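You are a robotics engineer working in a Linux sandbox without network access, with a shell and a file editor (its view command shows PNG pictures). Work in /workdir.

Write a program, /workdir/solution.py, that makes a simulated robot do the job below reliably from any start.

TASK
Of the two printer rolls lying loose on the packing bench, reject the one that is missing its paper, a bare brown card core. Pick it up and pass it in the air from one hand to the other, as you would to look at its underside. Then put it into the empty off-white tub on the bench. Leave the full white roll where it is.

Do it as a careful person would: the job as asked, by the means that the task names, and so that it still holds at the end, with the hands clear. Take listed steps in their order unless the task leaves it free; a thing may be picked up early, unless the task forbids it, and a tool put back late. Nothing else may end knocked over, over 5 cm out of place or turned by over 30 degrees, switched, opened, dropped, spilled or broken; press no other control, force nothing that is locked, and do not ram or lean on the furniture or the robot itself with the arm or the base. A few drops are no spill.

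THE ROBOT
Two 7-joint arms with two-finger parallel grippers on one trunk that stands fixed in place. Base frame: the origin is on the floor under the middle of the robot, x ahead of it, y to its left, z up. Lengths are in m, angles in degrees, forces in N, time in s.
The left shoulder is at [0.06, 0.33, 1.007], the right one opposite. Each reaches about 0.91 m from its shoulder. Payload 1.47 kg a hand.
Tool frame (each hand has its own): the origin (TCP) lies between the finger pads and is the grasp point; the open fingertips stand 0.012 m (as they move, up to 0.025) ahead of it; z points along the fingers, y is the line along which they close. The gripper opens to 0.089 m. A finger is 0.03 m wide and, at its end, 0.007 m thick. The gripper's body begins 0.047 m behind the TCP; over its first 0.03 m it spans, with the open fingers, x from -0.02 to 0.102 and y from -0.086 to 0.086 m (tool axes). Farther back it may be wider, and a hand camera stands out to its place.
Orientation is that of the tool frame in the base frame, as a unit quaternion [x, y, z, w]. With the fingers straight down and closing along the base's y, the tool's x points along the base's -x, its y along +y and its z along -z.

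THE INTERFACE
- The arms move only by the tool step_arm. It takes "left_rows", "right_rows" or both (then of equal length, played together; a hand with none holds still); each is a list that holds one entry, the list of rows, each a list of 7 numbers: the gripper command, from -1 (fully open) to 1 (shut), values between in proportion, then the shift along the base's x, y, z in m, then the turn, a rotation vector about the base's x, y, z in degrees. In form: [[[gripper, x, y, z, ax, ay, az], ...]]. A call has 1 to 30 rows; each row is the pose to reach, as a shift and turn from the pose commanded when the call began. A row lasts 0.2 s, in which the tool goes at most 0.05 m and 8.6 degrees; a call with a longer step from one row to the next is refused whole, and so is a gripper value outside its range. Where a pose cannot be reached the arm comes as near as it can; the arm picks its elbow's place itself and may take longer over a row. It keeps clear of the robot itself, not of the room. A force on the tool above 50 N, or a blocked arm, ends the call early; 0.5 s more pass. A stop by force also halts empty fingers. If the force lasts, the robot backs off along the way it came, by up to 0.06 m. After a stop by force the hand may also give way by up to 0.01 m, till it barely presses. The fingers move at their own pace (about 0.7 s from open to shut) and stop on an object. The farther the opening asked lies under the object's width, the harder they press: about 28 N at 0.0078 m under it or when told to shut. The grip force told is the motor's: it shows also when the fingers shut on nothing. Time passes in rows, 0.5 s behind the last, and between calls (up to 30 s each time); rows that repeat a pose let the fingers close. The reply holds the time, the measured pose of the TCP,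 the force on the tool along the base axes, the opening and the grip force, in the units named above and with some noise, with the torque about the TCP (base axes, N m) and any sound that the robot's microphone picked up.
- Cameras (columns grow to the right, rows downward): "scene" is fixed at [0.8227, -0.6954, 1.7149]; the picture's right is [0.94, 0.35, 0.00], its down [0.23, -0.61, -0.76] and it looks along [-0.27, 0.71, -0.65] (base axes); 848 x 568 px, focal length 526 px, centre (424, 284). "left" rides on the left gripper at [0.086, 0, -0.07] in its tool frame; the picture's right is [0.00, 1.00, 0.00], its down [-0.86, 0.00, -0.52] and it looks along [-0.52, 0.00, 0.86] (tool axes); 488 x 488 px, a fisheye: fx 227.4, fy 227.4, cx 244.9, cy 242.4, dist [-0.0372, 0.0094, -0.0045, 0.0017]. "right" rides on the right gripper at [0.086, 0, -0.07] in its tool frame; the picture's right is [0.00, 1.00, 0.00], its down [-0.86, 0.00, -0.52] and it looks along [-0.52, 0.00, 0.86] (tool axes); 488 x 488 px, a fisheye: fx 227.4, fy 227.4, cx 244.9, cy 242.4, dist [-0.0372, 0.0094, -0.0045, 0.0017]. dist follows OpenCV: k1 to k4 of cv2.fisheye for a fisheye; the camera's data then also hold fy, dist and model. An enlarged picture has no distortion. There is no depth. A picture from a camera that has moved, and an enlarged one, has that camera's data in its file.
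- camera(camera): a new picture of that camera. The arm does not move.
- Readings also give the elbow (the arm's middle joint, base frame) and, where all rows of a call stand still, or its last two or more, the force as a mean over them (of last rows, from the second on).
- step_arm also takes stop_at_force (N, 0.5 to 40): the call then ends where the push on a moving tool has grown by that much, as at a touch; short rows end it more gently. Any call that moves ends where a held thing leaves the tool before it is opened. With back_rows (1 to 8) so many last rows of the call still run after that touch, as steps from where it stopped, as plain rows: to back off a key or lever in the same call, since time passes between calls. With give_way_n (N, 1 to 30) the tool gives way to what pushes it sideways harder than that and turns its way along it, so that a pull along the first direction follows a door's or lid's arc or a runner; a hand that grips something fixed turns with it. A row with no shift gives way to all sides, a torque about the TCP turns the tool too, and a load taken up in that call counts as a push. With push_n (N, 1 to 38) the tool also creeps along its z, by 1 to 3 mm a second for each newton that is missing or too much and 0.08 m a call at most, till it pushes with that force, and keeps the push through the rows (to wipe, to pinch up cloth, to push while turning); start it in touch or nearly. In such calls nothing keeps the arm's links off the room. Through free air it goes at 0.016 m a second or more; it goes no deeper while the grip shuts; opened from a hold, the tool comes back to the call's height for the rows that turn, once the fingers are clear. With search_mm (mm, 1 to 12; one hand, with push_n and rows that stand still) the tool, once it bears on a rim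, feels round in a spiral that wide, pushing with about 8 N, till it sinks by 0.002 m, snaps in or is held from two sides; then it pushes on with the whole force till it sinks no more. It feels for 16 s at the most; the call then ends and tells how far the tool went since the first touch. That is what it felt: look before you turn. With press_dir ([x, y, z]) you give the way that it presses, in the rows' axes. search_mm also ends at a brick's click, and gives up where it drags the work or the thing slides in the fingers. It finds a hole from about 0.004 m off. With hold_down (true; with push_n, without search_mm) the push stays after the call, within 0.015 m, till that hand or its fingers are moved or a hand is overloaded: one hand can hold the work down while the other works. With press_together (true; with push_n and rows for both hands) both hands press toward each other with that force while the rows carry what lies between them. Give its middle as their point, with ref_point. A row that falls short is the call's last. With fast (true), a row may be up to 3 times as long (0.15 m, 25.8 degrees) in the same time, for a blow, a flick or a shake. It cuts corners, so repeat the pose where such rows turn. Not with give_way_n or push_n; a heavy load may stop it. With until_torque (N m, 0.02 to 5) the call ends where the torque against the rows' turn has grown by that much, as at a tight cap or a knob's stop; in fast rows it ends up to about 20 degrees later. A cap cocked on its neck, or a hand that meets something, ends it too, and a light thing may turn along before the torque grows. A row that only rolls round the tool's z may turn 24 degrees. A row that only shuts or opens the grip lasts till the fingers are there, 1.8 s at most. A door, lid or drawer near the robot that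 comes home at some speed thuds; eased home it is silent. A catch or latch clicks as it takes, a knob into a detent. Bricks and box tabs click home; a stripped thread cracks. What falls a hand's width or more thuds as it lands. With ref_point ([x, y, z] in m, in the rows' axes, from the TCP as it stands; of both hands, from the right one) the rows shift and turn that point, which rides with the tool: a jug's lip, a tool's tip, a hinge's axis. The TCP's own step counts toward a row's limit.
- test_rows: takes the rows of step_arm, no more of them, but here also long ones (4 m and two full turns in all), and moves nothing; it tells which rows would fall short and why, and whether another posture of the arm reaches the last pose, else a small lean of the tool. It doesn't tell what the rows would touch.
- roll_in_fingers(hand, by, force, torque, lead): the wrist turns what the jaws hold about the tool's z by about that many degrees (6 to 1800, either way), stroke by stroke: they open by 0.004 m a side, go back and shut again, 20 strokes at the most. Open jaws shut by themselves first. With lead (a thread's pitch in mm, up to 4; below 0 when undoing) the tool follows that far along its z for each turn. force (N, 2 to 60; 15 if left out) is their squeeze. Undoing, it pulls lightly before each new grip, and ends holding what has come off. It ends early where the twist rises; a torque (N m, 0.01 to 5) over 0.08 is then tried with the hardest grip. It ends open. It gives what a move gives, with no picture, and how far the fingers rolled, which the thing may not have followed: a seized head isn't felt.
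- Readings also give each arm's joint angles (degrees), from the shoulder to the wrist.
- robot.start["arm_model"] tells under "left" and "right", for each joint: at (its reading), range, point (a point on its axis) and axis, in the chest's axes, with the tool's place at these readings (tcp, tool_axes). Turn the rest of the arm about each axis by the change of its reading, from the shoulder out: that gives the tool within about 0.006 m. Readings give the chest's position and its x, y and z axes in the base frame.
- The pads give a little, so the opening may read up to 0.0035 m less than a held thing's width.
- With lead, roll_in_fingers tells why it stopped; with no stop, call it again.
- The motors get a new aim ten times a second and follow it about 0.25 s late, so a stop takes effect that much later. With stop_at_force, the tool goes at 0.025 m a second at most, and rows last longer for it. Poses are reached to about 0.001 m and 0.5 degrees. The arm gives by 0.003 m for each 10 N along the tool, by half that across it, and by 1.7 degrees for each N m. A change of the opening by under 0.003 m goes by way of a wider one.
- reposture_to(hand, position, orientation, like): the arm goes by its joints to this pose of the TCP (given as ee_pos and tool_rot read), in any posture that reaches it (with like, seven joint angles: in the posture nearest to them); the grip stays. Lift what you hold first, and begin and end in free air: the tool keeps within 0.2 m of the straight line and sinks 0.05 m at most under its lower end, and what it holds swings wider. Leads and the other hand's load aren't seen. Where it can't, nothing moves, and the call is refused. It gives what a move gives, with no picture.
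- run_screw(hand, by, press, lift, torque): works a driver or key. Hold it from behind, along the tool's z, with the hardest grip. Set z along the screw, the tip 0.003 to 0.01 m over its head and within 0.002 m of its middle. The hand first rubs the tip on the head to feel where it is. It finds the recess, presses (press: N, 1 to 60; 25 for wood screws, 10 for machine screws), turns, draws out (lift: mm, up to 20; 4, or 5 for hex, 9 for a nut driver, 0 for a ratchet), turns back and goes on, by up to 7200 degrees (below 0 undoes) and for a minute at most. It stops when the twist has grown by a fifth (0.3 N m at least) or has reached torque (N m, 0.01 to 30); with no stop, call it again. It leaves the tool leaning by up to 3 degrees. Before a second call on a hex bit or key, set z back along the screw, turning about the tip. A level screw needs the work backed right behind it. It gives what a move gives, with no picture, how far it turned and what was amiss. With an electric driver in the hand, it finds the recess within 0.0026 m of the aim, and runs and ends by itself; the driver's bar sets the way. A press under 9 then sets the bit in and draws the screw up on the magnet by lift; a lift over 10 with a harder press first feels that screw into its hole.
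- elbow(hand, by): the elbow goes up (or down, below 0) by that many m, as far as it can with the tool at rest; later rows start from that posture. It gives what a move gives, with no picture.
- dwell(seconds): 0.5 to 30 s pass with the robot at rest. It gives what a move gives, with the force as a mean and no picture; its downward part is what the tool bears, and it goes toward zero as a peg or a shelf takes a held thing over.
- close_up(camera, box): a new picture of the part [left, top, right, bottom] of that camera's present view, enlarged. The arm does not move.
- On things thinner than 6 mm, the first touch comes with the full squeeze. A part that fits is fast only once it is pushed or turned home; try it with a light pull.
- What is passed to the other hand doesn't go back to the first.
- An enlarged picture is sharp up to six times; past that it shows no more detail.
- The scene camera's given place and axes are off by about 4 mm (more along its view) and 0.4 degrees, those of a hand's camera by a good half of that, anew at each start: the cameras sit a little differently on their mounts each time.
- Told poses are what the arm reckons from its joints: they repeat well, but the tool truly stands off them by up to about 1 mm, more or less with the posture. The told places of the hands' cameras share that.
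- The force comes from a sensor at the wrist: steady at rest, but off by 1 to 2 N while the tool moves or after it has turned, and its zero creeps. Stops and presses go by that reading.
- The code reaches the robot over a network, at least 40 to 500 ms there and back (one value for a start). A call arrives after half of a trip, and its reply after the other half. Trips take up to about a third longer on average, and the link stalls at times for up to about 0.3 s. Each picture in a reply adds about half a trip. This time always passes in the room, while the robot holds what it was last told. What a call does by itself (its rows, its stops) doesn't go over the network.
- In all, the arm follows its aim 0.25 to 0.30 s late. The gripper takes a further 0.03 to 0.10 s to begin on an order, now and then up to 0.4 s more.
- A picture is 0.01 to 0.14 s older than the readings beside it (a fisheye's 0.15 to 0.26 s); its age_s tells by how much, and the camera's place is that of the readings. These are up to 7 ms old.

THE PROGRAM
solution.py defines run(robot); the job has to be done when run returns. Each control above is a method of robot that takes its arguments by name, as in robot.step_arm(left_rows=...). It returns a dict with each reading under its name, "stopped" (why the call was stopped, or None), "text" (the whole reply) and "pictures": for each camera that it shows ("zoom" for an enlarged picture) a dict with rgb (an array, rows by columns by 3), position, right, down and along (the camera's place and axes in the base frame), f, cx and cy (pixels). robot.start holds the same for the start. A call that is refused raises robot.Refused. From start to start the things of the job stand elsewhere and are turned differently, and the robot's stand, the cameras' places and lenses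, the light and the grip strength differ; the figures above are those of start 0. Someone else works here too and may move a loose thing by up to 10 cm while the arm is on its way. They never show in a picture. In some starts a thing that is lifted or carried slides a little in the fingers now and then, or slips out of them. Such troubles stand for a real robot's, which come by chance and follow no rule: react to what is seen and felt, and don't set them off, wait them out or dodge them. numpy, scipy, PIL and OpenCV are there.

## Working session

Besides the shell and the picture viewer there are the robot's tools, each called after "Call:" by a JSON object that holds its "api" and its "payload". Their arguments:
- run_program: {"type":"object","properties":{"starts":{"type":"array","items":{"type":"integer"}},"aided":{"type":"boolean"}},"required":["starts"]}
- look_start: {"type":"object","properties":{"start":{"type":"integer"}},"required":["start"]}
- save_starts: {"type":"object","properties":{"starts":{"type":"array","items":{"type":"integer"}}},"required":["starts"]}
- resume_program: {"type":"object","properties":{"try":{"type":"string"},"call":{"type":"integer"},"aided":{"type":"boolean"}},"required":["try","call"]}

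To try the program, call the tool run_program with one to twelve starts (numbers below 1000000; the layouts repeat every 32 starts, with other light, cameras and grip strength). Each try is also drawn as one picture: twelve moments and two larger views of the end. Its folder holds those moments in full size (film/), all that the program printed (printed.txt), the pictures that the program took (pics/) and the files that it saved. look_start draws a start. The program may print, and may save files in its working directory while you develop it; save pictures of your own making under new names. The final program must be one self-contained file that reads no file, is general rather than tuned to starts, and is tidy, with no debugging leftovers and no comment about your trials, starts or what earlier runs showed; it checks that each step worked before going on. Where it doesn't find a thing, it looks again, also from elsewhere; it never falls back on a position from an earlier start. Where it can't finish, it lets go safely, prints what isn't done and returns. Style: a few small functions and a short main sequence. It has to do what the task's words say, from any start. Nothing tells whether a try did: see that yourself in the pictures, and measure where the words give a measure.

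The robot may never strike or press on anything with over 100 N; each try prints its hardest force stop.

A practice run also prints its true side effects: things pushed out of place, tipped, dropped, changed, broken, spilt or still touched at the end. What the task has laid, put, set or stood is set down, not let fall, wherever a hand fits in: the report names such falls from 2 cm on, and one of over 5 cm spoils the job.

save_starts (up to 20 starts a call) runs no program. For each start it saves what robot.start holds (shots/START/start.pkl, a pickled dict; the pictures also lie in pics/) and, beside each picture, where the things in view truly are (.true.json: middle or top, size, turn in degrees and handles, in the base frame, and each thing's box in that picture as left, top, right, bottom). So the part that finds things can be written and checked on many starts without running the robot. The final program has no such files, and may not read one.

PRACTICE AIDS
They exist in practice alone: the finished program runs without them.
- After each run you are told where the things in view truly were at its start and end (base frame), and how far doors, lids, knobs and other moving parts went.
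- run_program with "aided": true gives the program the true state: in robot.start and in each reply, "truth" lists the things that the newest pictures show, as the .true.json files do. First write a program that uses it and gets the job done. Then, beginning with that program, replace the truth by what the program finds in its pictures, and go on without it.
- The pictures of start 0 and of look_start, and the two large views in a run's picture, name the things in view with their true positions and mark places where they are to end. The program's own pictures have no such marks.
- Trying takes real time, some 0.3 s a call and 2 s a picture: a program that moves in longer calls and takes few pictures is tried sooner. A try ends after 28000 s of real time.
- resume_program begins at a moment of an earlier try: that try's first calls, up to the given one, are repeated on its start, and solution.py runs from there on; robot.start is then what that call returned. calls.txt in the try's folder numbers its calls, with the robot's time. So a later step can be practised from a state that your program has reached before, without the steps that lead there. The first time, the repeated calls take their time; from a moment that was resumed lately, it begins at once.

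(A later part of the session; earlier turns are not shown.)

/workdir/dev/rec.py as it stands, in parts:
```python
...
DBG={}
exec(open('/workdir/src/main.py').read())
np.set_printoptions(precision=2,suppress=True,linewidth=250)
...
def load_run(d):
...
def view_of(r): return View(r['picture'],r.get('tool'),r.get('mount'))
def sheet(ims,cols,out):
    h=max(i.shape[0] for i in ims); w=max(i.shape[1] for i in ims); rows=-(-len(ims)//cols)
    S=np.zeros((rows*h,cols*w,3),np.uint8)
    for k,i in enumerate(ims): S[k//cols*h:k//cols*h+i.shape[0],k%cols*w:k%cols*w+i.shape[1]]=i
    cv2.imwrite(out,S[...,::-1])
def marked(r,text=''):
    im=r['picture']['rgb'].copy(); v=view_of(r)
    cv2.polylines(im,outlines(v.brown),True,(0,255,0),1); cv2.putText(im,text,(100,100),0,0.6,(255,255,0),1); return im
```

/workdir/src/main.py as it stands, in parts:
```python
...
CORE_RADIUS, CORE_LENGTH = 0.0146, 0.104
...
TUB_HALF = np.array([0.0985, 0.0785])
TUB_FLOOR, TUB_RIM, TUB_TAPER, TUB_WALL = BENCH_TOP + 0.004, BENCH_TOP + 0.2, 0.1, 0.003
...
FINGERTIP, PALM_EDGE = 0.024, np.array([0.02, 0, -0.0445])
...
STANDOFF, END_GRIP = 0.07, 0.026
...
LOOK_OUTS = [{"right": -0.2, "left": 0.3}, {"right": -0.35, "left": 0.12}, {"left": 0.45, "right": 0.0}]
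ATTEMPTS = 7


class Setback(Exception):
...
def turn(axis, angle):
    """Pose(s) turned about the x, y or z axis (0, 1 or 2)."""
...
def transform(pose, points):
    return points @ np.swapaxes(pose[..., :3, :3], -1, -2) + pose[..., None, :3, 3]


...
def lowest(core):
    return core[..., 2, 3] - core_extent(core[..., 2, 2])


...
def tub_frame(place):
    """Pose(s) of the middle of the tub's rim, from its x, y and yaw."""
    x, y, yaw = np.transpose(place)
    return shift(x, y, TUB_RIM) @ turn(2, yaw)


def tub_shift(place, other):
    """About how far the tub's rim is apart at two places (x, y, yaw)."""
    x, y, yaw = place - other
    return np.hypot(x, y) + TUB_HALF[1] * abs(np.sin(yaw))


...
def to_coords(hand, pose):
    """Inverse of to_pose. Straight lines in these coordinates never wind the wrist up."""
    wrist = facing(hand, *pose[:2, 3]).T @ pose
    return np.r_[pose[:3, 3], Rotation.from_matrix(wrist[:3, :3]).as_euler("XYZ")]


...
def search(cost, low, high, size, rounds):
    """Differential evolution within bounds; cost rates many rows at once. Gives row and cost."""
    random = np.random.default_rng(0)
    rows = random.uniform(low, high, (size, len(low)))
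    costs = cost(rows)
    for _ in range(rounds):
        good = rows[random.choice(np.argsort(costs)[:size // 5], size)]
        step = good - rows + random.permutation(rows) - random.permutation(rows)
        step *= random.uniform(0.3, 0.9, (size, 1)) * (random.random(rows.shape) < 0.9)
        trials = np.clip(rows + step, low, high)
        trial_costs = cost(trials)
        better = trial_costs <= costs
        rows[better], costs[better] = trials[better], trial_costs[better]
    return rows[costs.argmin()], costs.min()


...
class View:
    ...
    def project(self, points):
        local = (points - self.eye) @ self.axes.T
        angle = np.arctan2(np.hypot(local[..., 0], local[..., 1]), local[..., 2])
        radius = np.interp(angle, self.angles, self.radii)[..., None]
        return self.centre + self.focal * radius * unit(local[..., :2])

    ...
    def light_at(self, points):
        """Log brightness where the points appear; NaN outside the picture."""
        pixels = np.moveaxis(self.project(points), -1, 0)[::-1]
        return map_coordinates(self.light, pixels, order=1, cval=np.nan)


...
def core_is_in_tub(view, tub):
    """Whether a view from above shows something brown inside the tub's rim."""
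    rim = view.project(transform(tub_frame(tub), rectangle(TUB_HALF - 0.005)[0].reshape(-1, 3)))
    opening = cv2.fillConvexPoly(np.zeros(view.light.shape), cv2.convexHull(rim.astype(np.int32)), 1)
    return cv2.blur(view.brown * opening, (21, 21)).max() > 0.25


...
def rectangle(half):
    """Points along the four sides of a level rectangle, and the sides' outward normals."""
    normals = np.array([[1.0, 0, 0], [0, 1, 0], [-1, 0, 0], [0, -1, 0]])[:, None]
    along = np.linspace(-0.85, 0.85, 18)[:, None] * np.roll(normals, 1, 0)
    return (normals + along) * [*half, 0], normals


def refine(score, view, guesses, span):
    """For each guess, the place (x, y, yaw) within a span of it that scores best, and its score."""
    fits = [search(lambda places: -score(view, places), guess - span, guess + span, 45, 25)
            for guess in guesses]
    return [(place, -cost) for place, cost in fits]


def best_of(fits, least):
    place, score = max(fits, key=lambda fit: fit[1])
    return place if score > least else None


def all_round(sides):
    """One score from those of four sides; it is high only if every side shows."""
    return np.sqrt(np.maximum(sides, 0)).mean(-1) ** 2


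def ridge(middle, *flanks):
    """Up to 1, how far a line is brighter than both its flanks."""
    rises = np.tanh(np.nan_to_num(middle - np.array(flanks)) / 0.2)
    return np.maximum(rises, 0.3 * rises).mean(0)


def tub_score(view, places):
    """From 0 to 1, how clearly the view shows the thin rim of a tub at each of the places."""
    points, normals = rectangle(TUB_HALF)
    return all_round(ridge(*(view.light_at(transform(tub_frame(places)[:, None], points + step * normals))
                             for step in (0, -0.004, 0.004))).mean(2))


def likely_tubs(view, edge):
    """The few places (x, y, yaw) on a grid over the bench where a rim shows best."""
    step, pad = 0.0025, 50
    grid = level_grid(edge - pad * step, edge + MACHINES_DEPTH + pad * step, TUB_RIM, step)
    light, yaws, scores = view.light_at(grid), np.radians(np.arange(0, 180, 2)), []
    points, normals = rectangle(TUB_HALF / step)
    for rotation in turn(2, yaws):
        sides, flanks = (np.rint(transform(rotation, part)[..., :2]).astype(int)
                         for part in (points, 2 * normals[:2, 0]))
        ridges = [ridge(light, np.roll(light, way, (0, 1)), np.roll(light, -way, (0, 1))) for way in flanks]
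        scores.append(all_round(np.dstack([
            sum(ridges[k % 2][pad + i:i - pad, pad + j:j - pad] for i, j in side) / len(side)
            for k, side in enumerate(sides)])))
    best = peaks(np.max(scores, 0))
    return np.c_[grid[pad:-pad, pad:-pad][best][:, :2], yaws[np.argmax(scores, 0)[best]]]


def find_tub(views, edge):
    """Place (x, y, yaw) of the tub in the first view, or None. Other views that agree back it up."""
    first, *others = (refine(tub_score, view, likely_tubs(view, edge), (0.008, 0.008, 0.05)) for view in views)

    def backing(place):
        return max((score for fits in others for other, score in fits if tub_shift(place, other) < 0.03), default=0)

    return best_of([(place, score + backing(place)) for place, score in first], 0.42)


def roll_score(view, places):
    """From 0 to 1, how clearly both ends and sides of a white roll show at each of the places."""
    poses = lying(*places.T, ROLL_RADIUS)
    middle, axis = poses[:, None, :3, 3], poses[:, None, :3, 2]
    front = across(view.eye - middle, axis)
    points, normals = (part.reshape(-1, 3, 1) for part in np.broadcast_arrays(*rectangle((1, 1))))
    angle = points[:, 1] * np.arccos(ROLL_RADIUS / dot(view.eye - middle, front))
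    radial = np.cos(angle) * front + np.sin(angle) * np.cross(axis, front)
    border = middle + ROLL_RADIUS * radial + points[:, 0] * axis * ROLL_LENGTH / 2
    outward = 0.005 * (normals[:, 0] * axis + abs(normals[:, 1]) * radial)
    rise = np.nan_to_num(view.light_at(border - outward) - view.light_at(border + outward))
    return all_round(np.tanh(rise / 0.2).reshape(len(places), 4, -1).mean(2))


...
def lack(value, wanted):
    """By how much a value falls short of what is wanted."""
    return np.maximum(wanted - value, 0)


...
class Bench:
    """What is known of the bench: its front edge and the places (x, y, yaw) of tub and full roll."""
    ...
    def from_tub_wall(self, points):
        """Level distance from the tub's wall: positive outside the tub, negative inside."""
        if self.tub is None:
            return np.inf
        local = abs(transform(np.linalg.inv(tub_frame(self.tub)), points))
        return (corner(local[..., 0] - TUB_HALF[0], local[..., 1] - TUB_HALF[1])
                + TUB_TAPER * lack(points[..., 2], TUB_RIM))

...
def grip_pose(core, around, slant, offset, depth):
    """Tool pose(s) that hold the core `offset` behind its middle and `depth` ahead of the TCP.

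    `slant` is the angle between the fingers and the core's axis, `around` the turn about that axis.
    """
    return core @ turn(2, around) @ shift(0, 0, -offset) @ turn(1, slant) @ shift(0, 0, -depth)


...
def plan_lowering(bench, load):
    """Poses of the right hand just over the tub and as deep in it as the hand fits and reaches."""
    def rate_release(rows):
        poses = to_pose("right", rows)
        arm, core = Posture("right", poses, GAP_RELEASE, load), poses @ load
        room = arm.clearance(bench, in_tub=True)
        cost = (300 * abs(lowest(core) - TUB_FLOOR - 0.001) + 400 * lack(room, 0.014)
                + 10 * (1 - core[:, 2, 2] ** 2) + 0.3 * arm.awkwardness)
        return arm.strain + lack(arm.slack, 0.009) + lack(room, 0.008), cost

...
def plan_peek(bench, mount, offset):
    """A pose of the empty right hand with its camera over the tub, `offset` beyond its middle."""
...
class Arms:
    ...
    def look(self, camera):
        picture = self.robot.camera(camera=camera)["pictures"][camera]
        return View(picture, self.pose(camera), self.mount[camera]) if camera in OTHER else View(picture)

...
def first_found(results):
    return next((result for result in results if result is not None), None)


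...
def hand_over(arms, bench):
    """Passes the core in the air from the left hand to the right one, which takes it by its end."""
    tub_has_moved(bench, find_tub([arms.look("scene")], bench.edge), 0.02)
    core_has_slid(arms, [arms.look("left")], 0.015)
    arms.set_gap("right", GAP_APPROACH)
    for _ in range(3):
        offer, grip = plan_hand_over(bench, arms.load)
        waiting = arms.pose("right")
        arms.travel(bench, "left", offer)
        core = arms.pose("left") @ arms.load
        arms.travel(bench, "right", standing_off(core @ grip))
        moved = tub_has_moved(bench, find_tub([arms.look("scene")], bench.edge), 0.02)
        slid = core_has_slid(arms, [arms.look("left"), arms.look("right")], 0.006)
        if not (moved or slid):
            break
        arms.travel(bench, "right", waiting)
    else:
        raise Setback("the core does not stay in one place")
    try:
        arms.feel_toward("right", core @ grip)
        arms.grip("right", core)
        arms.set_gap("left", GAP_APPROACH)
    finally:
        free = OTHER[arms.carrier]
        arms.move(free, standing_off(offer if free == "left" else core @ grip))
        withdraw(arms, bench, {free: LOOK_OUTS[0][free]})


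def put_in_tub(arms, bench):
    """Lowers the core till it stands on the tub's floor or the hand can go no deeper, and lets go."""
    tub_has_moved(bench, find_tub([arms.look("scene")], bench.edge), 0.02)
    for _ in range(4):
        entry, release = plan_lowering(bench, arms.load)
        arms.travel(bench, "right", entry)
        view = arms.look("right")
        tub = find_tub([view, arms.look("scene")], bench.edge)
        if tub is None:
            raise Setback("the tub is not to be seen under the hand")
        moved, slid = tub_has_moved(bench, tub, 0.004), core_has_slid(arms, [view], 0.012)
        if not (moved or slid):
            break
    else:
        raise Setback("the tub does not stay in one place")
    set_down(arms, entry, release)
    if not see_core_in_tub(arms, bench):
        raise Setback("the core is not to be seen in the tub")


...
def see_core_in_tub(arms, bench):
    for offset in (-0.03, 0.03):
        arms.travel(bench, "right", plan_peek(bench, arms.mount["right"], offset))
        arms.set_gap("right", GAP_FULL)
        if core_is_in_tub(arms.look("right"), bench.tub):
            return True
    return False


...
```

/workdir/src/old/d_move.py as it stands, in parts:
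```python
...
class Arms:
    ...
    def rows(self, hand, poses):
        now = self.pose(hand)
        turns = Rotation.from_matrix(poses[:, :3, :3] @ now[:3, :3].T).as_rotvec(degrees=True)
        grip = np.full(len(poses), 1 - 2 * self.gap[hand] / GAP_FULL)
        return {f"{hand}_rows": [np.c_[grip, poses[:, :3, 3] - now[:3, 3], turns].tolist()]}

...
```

Call:
{"api": "run_program", "payload": {"starts": [36,37,38,39,40,41,42,43], "aided": true}}

```text
start 36: the program ran to its end; ended at 163 s after 64 calls; force stops 0; side effects: none; picture: runs/013_start36/film.png
truly, at the start (base frame, m): spent card core middle [0.732, 0.232, 0.895], turned 0.0 degrees; white tub middle [0.74, -0.183, 0.98], turned -84.0 degrees
truly, at the end (base frame, m): spent card core middle [0.746, -0.149, 0.899], turned 48.0 degrees; white tub middle [0.74, -0.183, 0.98], turned -84.0 degrees; paper roll middle [0.622, 0.4, 0.92], turned -90.0 degrees
truly, parts that move: print button slides from 0 (shut) to 5 (open) mm: -0 at the start, -0 to -0 on the way, -0 at the end; printer lid turns from 0 (shut) to 100 (open) degrees: -0 at the start, -0 to -0 on the way, -0 at the end; kitchen scale tare button slides from 0 (shut) to 2 (open) mm: -0 at the start, -0 to -0 on the way, -0 at the end; start button slides from 0 (shut) to 5 (open) mm: -0 at the start, -0 to -0 on the way, -0 at the end; main switch turns from 0 (shut) to 90 (open) degrees: 90 at the start, 90 to 90 on the way, 90 at the end; stop button slides from 0 (shut) to 5 (open) mm: -0 at the start, -0 to -0 on the way, -0 at the end; reset button slides from 0 (shut) to 5 (open) mm: -0 at the start, -0 to -0 on the way, -0 at the end; emergency stop button slides from 0 (shut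) to 13 (open) mm: 0 at the start, 0 to 0 on the way, 0 at the end
INJECT drop right 3 [0.69 0.03 1.18]
94.6 right None ['heard: thud']
Setback: the core has slipped out of the right hand.
Done: the core was passed from hand to hand and is in the tub.
t 162 cpu 28

start 37: the program ran to its end; ended at 122 s after 52 calls; force stops 0; side effects: none; picture: runs/013_start37/film.png
truly, at the start (base frame, m): spent card core middle [0.834, 0.248, 0.895], turned 151.0 degrees; white tub middle [0.814, -0.004, 0.98], turned -104.0 degrees
truly, at the end (base frame, m): spent card core middle [0.81, 0.11, 0.895], turned -176.0 degrees; white tub middle [0.814, -0.004, 0.98], turned -104.0 degrees; paper roll middle [0.82, 0.384, 0.92], turned -90.0 degrees
truly, parts that move: print button slides from 0 (shut) to 5 (open) mm: -0 at the start, -0 to -0 on the way, -0 at the end; printer lid turns from 0 (shut) to 100 (open) degrees: -0 at the start, -0 to -0 on the way, -0 at the end; kitchen scale tare button slides from 0 (shut) to 2 (open) mm: -0 at the start, -0 to -0 on the way, -0 at the end
INJECT drop left 2 [0.82 0.22 1.01]
Setback: the core has slipped out of the left hand.
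Setback: found no clear and reachable grip on the core.
Setback: found no clear and reachable grip on the core.
Setback: found no clear and reachable grip on the core.
Setback: found no clear and reachable grip on the core.
Setback: found no clear and reachable grip on the core.
Setback: found no clear and reachable grip on the core.
Not done: the core was neither passed to the other hand nor put into the tub.
t 122 cpu 31

start 38: the program ran to its end; ended at 149 s after 58 calls; force stops 0; side effects: none; picture: runs/013_start38/film.png
truly, at the start (base frame, m): spent card core middle [0.714, 0.194, 0.895], turned -16.0 degrees; white tub middle [0.683, -0.334, 0.98], turned -165.0 degrees
truly, at the end (base frame, m): spent card core middle [0.701, -0.347, 0.936], turned -94.0 degrees; white tub middle [0.683, -0.334, 0.98], turned -165.0 degrees; paper roll middle [0.689, 0.3, 0.92], turned -90.0 degrees
truly, parts that move: print button slides from 0 (shut) to 5 (open) mm: -0 at the start, -0 to -0 on the way, -0 at the end; printer lid turns from 0 (shut) to 100 (open) degrees: -0 at the start, -0 to -0 on the way, -0 at the end; kitchen scale tare button slides from 0 (shut) to 2 (open) mm: -0 at the start, -0 to -0 on the way, -0 at the end; start button slides from 0 (shut) to 5 (open) mm: -0 at the start, -0 to -0 on the way, -0 at the end; main switch turns from 0 (shut) to 90 (open) degrees: 90 at the start, 90 to 90 on the way, 90 at the end
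INJECT drop left 0 [0.75 0.2  0.98]
Setback: the core has slipped out of the left hand.
Done: the core was passed from hand to hand and is in the tub.
t 149 cpu 25

start 39: the program ran to its end; ended at 162 s after 62 calls; force stops 0; side effects: none; picture: runs/013_start39/film.png
truly, at the start (base frame, m): spent card core middle [0.675, 0.347, 0.895], turned -152.0 degrees; white tub middle [0.808, 0.006, 0.98], turned -150.0 degrees
truly, at the end (base frame, m): spent card core middle [0.826, 0.012, 0.936], turned -47.0 degrees; white tub middle [0.871, 0.021, 0.98], turned -150.0 degrees; paper roll middle [0.72, 0.496, 0.92], turned -90.0 degrees
truly, parts that move: kitchen scale tare button slides from 0 (shut) to 2 (open) mm: -0 at the start, -0 to -0 on the way, -0 at the end; print button slides from 0 (shut) to 5 (open) mm: -0 at the start, -0 to -0 on the way, -0 at the end; printer lid turns from 0 (shut) to 100 (open) degrees: -0 at the start, -0 to -0 on the way, -0 at the end; start button slides from 0 (shut) to 5 (open) mm: -0 at the start, -0 to -0 on the way, -0 at the end; main switch turns from 0 (shut) to 90 (open) degrees: 90 at the start, 90 to 90 on the way, 90 at the end; stop button slides from 0 (shut) to 5 (open) mm: -0 at the start, -0 to -0 on the way, -0 at the end; reset button slides from 0 (shut) to 5 (open) mm: -0 at the start, -0 to -0 on the way, -0 at the end; emergency stop button slides from 0 (shut) to 13 (open) mm: 0 at the start, 0 to 0 on the way, 0 at the end
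INJECT drop left 2 [0.74 0.24 1.  ]
Setback: the core has slipped out of the left hand.
Done: the core was passed from hand to hand and is in the tub.
t 162 cpu 35

start 40: the program ran to its end; ended at 83 s after 35 calls; force stops 0; side effects: none; picture: runs/013_start40/film.png
truly, at the start (base frame, m): spent card core middle [0.625, 0.185, 0.895], turned 34.0 degrees; white tub middle [0.667, -0.081, 0.98], turned 118.0 degrees
truly, at the end (base frame, m): spent card core middle [0.686, 0.129, 0.895], turned -72.0 degrees; white tub middle [0.727, -0.063, 0.98], turned 118.0 degrees; paper roll middle [0.64, 0.35, 0.92], turned -90.0 degrees
truly, parts that move: print button slides from 0 (shut) to 5 (open) mm: -0 at the start, -0 to -0 on the way, -0 at the end; printer lid turns from 0 (shut) to 100 (open) degrees: -0 at the start, -0 to -0 on the way, -0 at the end; kitchen scale tare button slides from 0 (shut) to 2 (open) mm: -0 at the start, -0 to -0 on the way, -0 at the end
INJECT drop right 3 [0.68 0.08 1.21]
74.6 right None ['heard: thud']
Setback: the core has slipped out of the right hand.
Done: the core was passed from hand to hand and is in the tub.
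t 83 cpu 14

start 41: the program ran to its end; ended at 142 s after 59 calls; force stops 0; side effects: none; picture: runs/013_start41/film.png
truly, at the start (base frame, m): spent card core middle [0.665, 0.16, 0.895], turned 138.0 degrees; white tub middle [0.79, -0.217, 0.98], turned -102.0 degrees
truly, at the end (base frame, m): spent card core middle [0.83, -0.182, 0.936], turned 99.0 degrees; white tub middle [0.79, -0.217, 0.98], turned -102.0 degrees; paper roll middle [0.773, 0.3, 0.92], turned -90.0 degrees
truly, parts that move: print button slides from 0 (shut) to 5 (open) mm: -0 at the start, -0 to -0 on the way, -0 at the end; kitchen scale tare button slides from 0 (shut) to 2 (open) mm: -0 at the start, -0 to -0 on the way, -0 at the end; printer lid turns from 0 (shut) to 100 (open) degrees: -0 at the start, -0 to -0 on the way, -0 at the end; start button slides from 0 (shut) to 5 (open) mm: -0 at the start, -0 to -0 on the way, -0 at the end; main switch turns from 0 (shut) to 90 (open) degrees: 90 at the start, 90 to 90 on the way, 90 at the end; stop button slides from 0 (shut) to 5 (open) mm: -0 at the start, -0 to -0 on the way, -0 at the end
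INJECT drop left 0 [0.72 0.19 0.99]
Setback: the core has slipped out of the left hand.
Done: the core was passed from hand to hand and is in the tub.
t 142 cpu 28

start 42: the program ran to its end; ended at 102 s after 52 calls; force stops 0; side effects: none; picture: runs/013_start42/film.png
truly, at the start (base frame, m): spent card core middle [0.765, 0.198, 0.895], turned -14.0 degrees; white tub middle [0.824, -0.336, 0.98], turned -26.0 degrees
truly, at the end (base frame, m): spent card core middle [0.839, -0.016, 0.895], turned 33.0 degrees; white tub middle [0.824, -0.336, 0.98], turned -26.0 degrees; paper roll middle [0.826, 0.3, 0.92], turned -90.0 degrees
truly, parts that move: kitchen scale tare button slides from 0 (shut) to 2 (open) mm: -0 at the start, -0 to -0 on the way, -0 at the end; print button slides from 0 (shut) to 5 (open) mm: -0 at the start, -0 to -0 on the way, -0 at the end
INJECT drop left 0 [0.77 0.14 0.99]
Setback: the core has slipped out of the left hand.
Setback: found no clear and reachable grip on the core.
Setback: found no clear and reachable grip on the core.
Setback: found no clear and reachable grip on the core.
Setback: found no clear and reachable grip on the core.
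Setback: found no clear and reachable grip on the core.
Setback: found no clear and reachable grip on the core.
Not done: the core was neither passed to the other hand nor put into the tub.
t 102 cpu 30

start 43: the program ran to its end; ended at 140 s after 56 calls; force stops 0; side effects: none; picture: runs/013_start43/film.png
truly, at the start (base frame, m): spent card core middle [0.609, 0.32, 0.895], turned 104.0 degrees; white tub middle [0.685, 0.028, 0.98], turned 99.0 degrees
truly, at the end (base frame, m): spent card core middle [0.705, 0.08, 0.936], turned 23.0 degrees; white tub middle [0.685, 0.028, 0.98], turned 99.0 degrees; paper roll middle [0.729, 0.45, 0.92], turned -90.0 degrees
truly, parts that move: print button slides from 0 (shut) to 5 (open) mm: -0 at the start, -0 to -0 on the way, -0 at the end; kitchen scale tare button slides from 0 (shut) to 2 (open) mm: -0 at the start, -0 to -0 on the way, -0 at the end; printer lid turns from 0 (shut) to 100 (open) degrees: -0 at the start, -0 to -0 on the way, -0 at the end; start button slides from 0 (shut) to 5 (open) mm: -0 at the start, -0 to -0 on the way, -0 at the end
INJECT drop left 0 [0.67 0.29 1.  ]
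Setback: the core has slipped out of the left hand.
Done: the core was passed from hand to hand and is in the tub.
t 140 cpu 29
```

```bash
cd /workdir && cat runs/013_start40/log.txt | tail -7; cat > dev/t9.py <<'E'
exec(open('/workdir/dev/rec.py').read())
R=load_run('runs/013_start40'); r=R[-1]; v=view_of(r); im=marked(r)
for t,c in (([0.667,-0.081,np.radians(118)],(255,0,0)),([0.727,-0.063,np.radians(118)],(0,0,255))):
    for side in transform(tub_frame(np.array(t)),rectangle(TUB_HALF)[0]): cv2.polylines(im,[np.int32(v.project(side))],False,c,1)
sheet([im,np.dstack([v.brown*np.uint8(255)]*3)],2,'dev/a.png')
E
OMP_NUM_THREADS=1 python3 dev/t9.py; python3 - <<E
import re,glob
for d in sorted(glob.glob('/workdir/runs/01[123]*')):
  last=None
  for k,l in enumerate(open(d+'/moves.txt')):
    t=re.findall(r'\(\[([^\]]*0\.98)\], (-?[\d.]+)',l)
    if t and last and t!=last: print(d[-11:],k,l[:42],last[0][0],'->',t[0][0])
    if t: last=t
E
```

```text
 34.9 tub1: tub=None s=[0.3  0.28]
 34.9 held1: core err[0, 0, 1, 0] slid=0.002 misfit=0.0
 49.9 tub1: tub=None s=[0.27 0.27]
 49.9 held2: core err[0, -1, 0, -1] slid=0.001 misfit=0.0
 67.6 tub1: tub=None s=[0.27 0.26]
 67.6 lower: gap=0.001
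 80.4 peek: ok=1
011_start12 21  82.9 right n8 [0.778, -0.1276, 1.0276] [1 0.811, -0.121, 0.98 -> 0.783, -0.123, 0.98
011_start12 22  84.4 right n3 [0.7781, -0.1275, 1.0275] [ 0.783, -0.123, 0.98 -> 0.811, -0.121, 0.98
/011_start5 13  57.8 right n18 [0.724, 0.1477, 1.0901] [  0.814, -0.004, 0.98 -> 0.826, -0.072, 0.98
/011_start7 13  49.6 right n18 [0.6882, 0.1323, 1.1054] [ 0.808, 0.006, 0.98 -> 0.877, 0.048, 0.98
012_start18 12  54.2 right n15 [0.775, 0.0501, 1.0928] [  0.872, -0.122, 0.98 -> 0.923, -0.146, 0.98
012_start33 22  94.2 right n3 [0.7186, -0.1539, 0.988] [  0.707, -0.176, 0.98 -> 0.707, -0.174, 0.98
012_start34 11  54.1 right n20 [0.7032, 0.1307, 1.0746] [ 0.832, -0.048, 0.98 -> 0.859, 0.036, 0.98
013_start39 23  91.0 right n19 [0.6931, 0.1435, 1.0907] [ 0.808, 0.006, 0.98 -> 0.871, 0.021, 0.98
013_start40 11  49.9 right n20 [0.6567, 0.1594, 1.1099] [ 0.667, -0.081, 0.98 -> 0.727, -0.063, 0.98
```

View /workdir/dev/a.png

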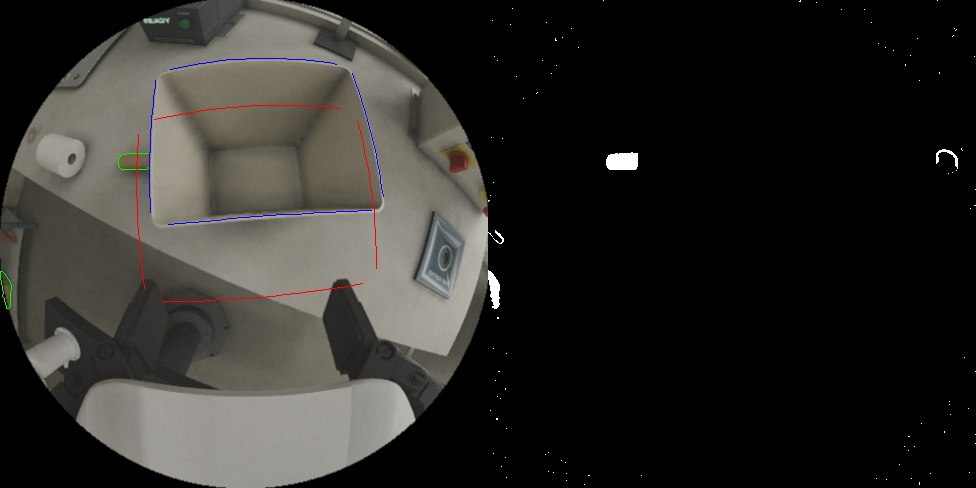

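```bash
cd /workdir && head -3 runs/013_start40/log.txt; grep -c "tub=None" runs/013*/log.txt | tr '\n' ' '; cat > dev/t9.py <<'E'
exec(open('/workdir/dev/rec.py').read())
R=load_run('runs/013_start40'); S=[r for r in R if r['camera']=='scene']
sheet([cv2.resize(r['picture']['rgb'],None,fx=.5,fy=.5,interpolation=cv2.INTER_AREA) for r in (S[0],S[2],S[3])],3,'dev/a.png')
v=view_of(S[0]); t=np.array([0.667,-0.081,np.radians(118)]); p,c=search(lambda q:-tub_score(v,q),t-(.04,.04,.1),t+(.04,.04,.1),300,40); print(1000*(p-t),c,v.eye)
E
OMP_NUM_THREADS=1 python3 dev/t9.py
```

```text
 18.2 tub2: tub err[-1, -2, 0] s=[0.67 0.29]
 18.2 roll: roll err[0, -2, 0] s=[0.78 0.21]
 18.2 core: core err[-2, -3, 0, -1]
runs/013_start36/log.txt:0 runs/013_start37/log.txt:0 runs/013_start38/log.txt:0 runs/013_start39/log.txt:0 runs/013_start40/log.txt:3 runs/013_start41/log.txt:0 runs/013_start42/log.txt:0 runs/013_start43/log.txt:0 [ -4.69 -15.79  26.23] -0.2737696 [0.66 0.52 1.73]
```

View /workdir/dev/a.png

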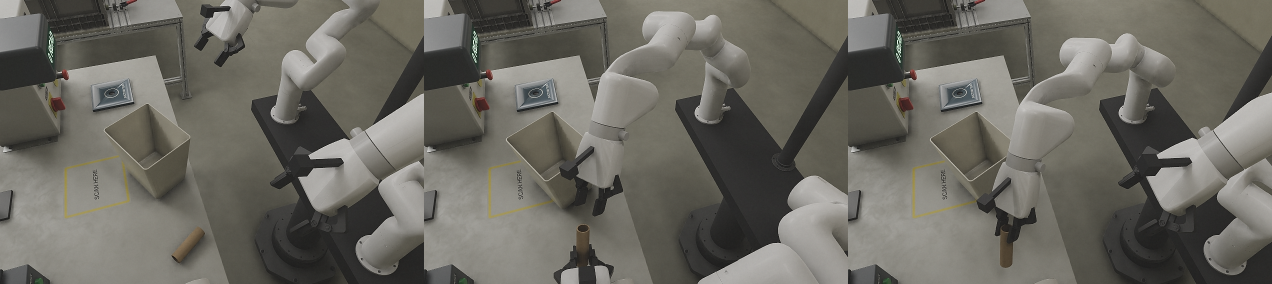

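```bash
cd /workdir && cat > dev/t9.py <<'E'
exec(open('/workdir/dev/rec.py').read())
def ts(view,P):
    points, normals = rectangle(TUB_HALF)
    return all_round(ridge(*(view.light_at(transform(tub_frame(P[:,:3])[:, None], points*P[:,3,None,None,None] + step * normals)) for step in (0, -0.004, 0.004))).mean(2))
for d in ['013_start40','012_start33','012_start20','011_start14','011_start16','011_start4']:
    R=load_run('runs/'+d); o=d[4:]
    for r in [R[1]]+[r for r in R if r['camera']=='scene'][:3:2]:
        u=r['T']['white tub']; t=np.r_[u['centre'][:2],np.radians(u['yaw']),1]; v=view_of(r); o+=' | '+r['camera'][0]
        for k in (0,.05):
            p,c=search(lambda q:-ts(v,q),t-(.03,.03,.05,k),t+(.03,.03,.05,k),200,40); o+=' %.2f'%-c
        o+=' x%.3f %s'%(p[3],np.int32(1000*(p-t)[:2]))
    print(o)
E
OMP_NUM_THREADS=1 python3 dev/t9.py
```

```text
start40 | r 0.40 0.43 x0.989 [-1 -2] | s 0.27 0.74 x1.032 [ -4 -19] | s 0.28 0.60 x1.031 [ -3 -18]
start33 | r 0.49 0.49 x1.000 [ 1 -1] | s 0.49 0.51 x0.991 [ 0 20] | s 0.48 0.51 x0.991 [ 0 20]
start20 | r 0.40 0.40 x1.001 [ 0 -1] | s 0.62 0.63 x1.003 [-2  2] | s 0.63 0.63 x1.002 [-2  2]
start14 | r 0.60 0.64 x0.990 [-1  2] | s 0.47 0.49 x0.989 [-2 14] | s 0.48 0.50 x0.985 [-2 15]
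start16 | r 0.27 0.40 x0.972 [-6 -6] | s 0.73 0.74 x1.006 [-4  2] | s 0.56 0.59 x1.011 [-4  1]
start4 | r 0.37 0.49 x0.981 [-4 -1] | s 0.61 0.69 x1.011 [ 7 -9] | s 0.56 0.64 x1.011 [ 7 -9]
```

```bash
cd /workdir && python3 - <<'E'
def cut(s,a,b,new):
    i=s.index(a); j=s.index(b,i) if b else len(s); return s[:i]+new+s[j:]
p='src/main.py'; s=open(p).read()
s=cut(s,'def tub_score','def likely_tubs','''def tub_score(view, rows):
    """From 0 to 1, how clearly the view shows a tub's thin rim for each row of x, y, yaw and scale."""
    points, normals = rectangle(TUB_HALF)
    frames, points = tub_frame(rows[:, :3])[:, None], rows[:, 3, None, None, None] * points
    lines = (view.light_at(transform(frames, points + step * normals)) for step in (0, -0.004, 0.004))
    return all_round(ridge(*lines).mean(2))


''')
s=s.replace('"""The few places (x, y, yaw) on a grid over the bench where a rim shows best."""','"""The few rows of x, y, yaw and scale, on a grid over the bench, where a rim shows best."""').replace('yaws[np.argmax(scores, 0)[best]]]','yaws[np.argmax(scores, 0)[best]], np.ones_like(best[0])]')
s=cut(s,'    first, *others = (refine','def roll_score','''    first, *others = ([(row[:3], score) for row, score in
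                       refine(tub_score, view, likely_tubs(view, edge), (0.008, 0.008, 0.05, 0.04))]
                      for view in views)

    def backing(place):
        return max((score for other, score in sum(others, []) if tub_shift(place, other) < 0.03), default=0)

    return best_of([(place, score + backing(place)) for place, score in first], 0.43)


''')
s=s.replace('For each guess, the place (x, y, yaw) within a span of it that scores best, and its score.','For each guess, the numbers within a span of it that score best in the view, and that score.')
s=s.replace('find_tub([arms.look("scene")], bench.edge), 0.02)','find_tub([arms.look("scene")], bench.edge), 0.03)')
s=s.replace('''        if core_is_in_tub(arms.look("right"), bench.tub):
            return True
''','''        view = arms.look("right")
        tub = find_tub([view, arms.look("scene")], bench.edge)
        bench.tub = first_found([tub, bench.tub])
        if tub is not None and core_is_in_tub(view, tub):
            return True
''')
s=s.replace('''    random = np.random.default_rng(0)
''','').replace('random.','RANDOM.').replace('RANDOM.RANDOM','RANDOM.random').replace('ATTEMPTS = 7\n','ATTEMPTS = 7\nRANDOM = np.random.default_rng(0)\n')
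s=s.replace('''        return arm.strain + lack(arm.slack, 0.009) + lack(room, 0.008), cost''','''        inside = -bench.from_tub_wall(core[:, :3, 3])
        return arm.strain + lack(room, 0.008) + lack(inside, 0.025), cost''')
open(p,'w').write(s)
E
grep -n "RANDOM" src/main.py; cat > dev/t16.py <<'E'
exec(open('/workdir/dev/rec.py').read())
T=[(0.832,-0.048,45),(0.814,-0.004,-104),(0.811,-0.121,79),(0.846,-0.297,101),(0.872,-0.122,148),(0.771,-0.099,100),(0.877,0.048,-150),(0.923,-0.146,148),(0.92,0.04,45),(0.97,-0.12,148)]
for t in T:
    b=Bench(); b.edge=0.7; b.tub=np.r_[t[:2],np.radians(t[2])]; o=str(t)
    for sl in (0,0.3,0.6):
        load=np.linalg.inv(grip_pose(turn(0,np.pi),0,sl,CORE_LENGTH/2-END_GRIP/2,FINGERTIP-END_GRIP/2)); o+=' |'
        for k in range(3):
            try: en,rel=plan_lowering(b,load); o+=' %3d(%d)'%(1000*(lowest(rel@load)-TUB_FLOOR),np.degrees(to_coords('right',rel)[5]))
            except Setback as x: o+=' F'+str(x)[29:33]
    try: plan_peek(b,np.array([.086,0,-.07]),-0.03)
    except Setback: o+=' nopeek'
    print(o,flush=True)
E
OMP_NUM_THREADS=1 python3 dev/t16.py
```

```text
38:RANDOM = np.random.default_rng(0)
161:    rows = RANDOM.uniform(low, high, (size, len(low)))
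164:        good = rows[RANDOM.choice(np.argsort(costs)[:size // 5], size)]
165:        step = good - rows + RANDOM.permutation(rows) - RANDOM.permutation(rows)
166:        step *= RANDOM.uniform(0.3, 0.9, (size, 1)) * (RANDOM.random(rows.shape) < 0.9)
(0.832, -0.048, 45) |  61(-20)  61(-20)  61(-20) |  57(-22)  57(-22)  57(-22) |  57(-23)  57(-23)  57(-23)
(0.814, -0.004, -104) |  63(25)  63(26)  63(26) |  59(26)  59(26)  59(26) |  60(29)  60(29)  60(29)
(0.811, -0.121, 79) |  43(24)  43(24)  43(24) |  41(24)  41(24)  41(24) |  13(-22)  13(-22)  13(-22)
(0.846, -0.297, 101) |  47(-5)  47(-5)  47(-5) |  46(-5)  46(-5)  46(-5) |  52(-8)  52(-8)  52(-8)
(0.872, -0.122, 148) |  76(-31)  76(-32)  76(-31) |  70(-31)  70(-31)  72(-19) |  70(-22)  70(-23)  70(-23)
(0.771, -0.099, 100) |  29(7)  29(7)  29(7) |  34(7)  34(6)  14(-46) |   1(-39)  16(7)   0(-39)
(0.877, 0.048, -150) | 101(-4) 101(-4) 101(-4) |  89(-4)  89(-4)  89(-4) |  85(-4)  85(-4)  85(-4)
(0.923, -0.146, 148) | 101(0) 101(0) 101(1) |  89(0)  89(0)  89(0) |  85(0)  85(0)  85(0)
(0.92, 0.04, 45) | 129(-10) 129(-11) 129(-10) | 114(-14) 114(-14) 114(-14) | 107(-16) 107(-16) 107(-16)
(0.97, -0.12, 148) | 137(-22) 138(-13) 136(-21) | 121(0) 121(0) 121(-2) | 113(0) 113(0) 113(0)
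```

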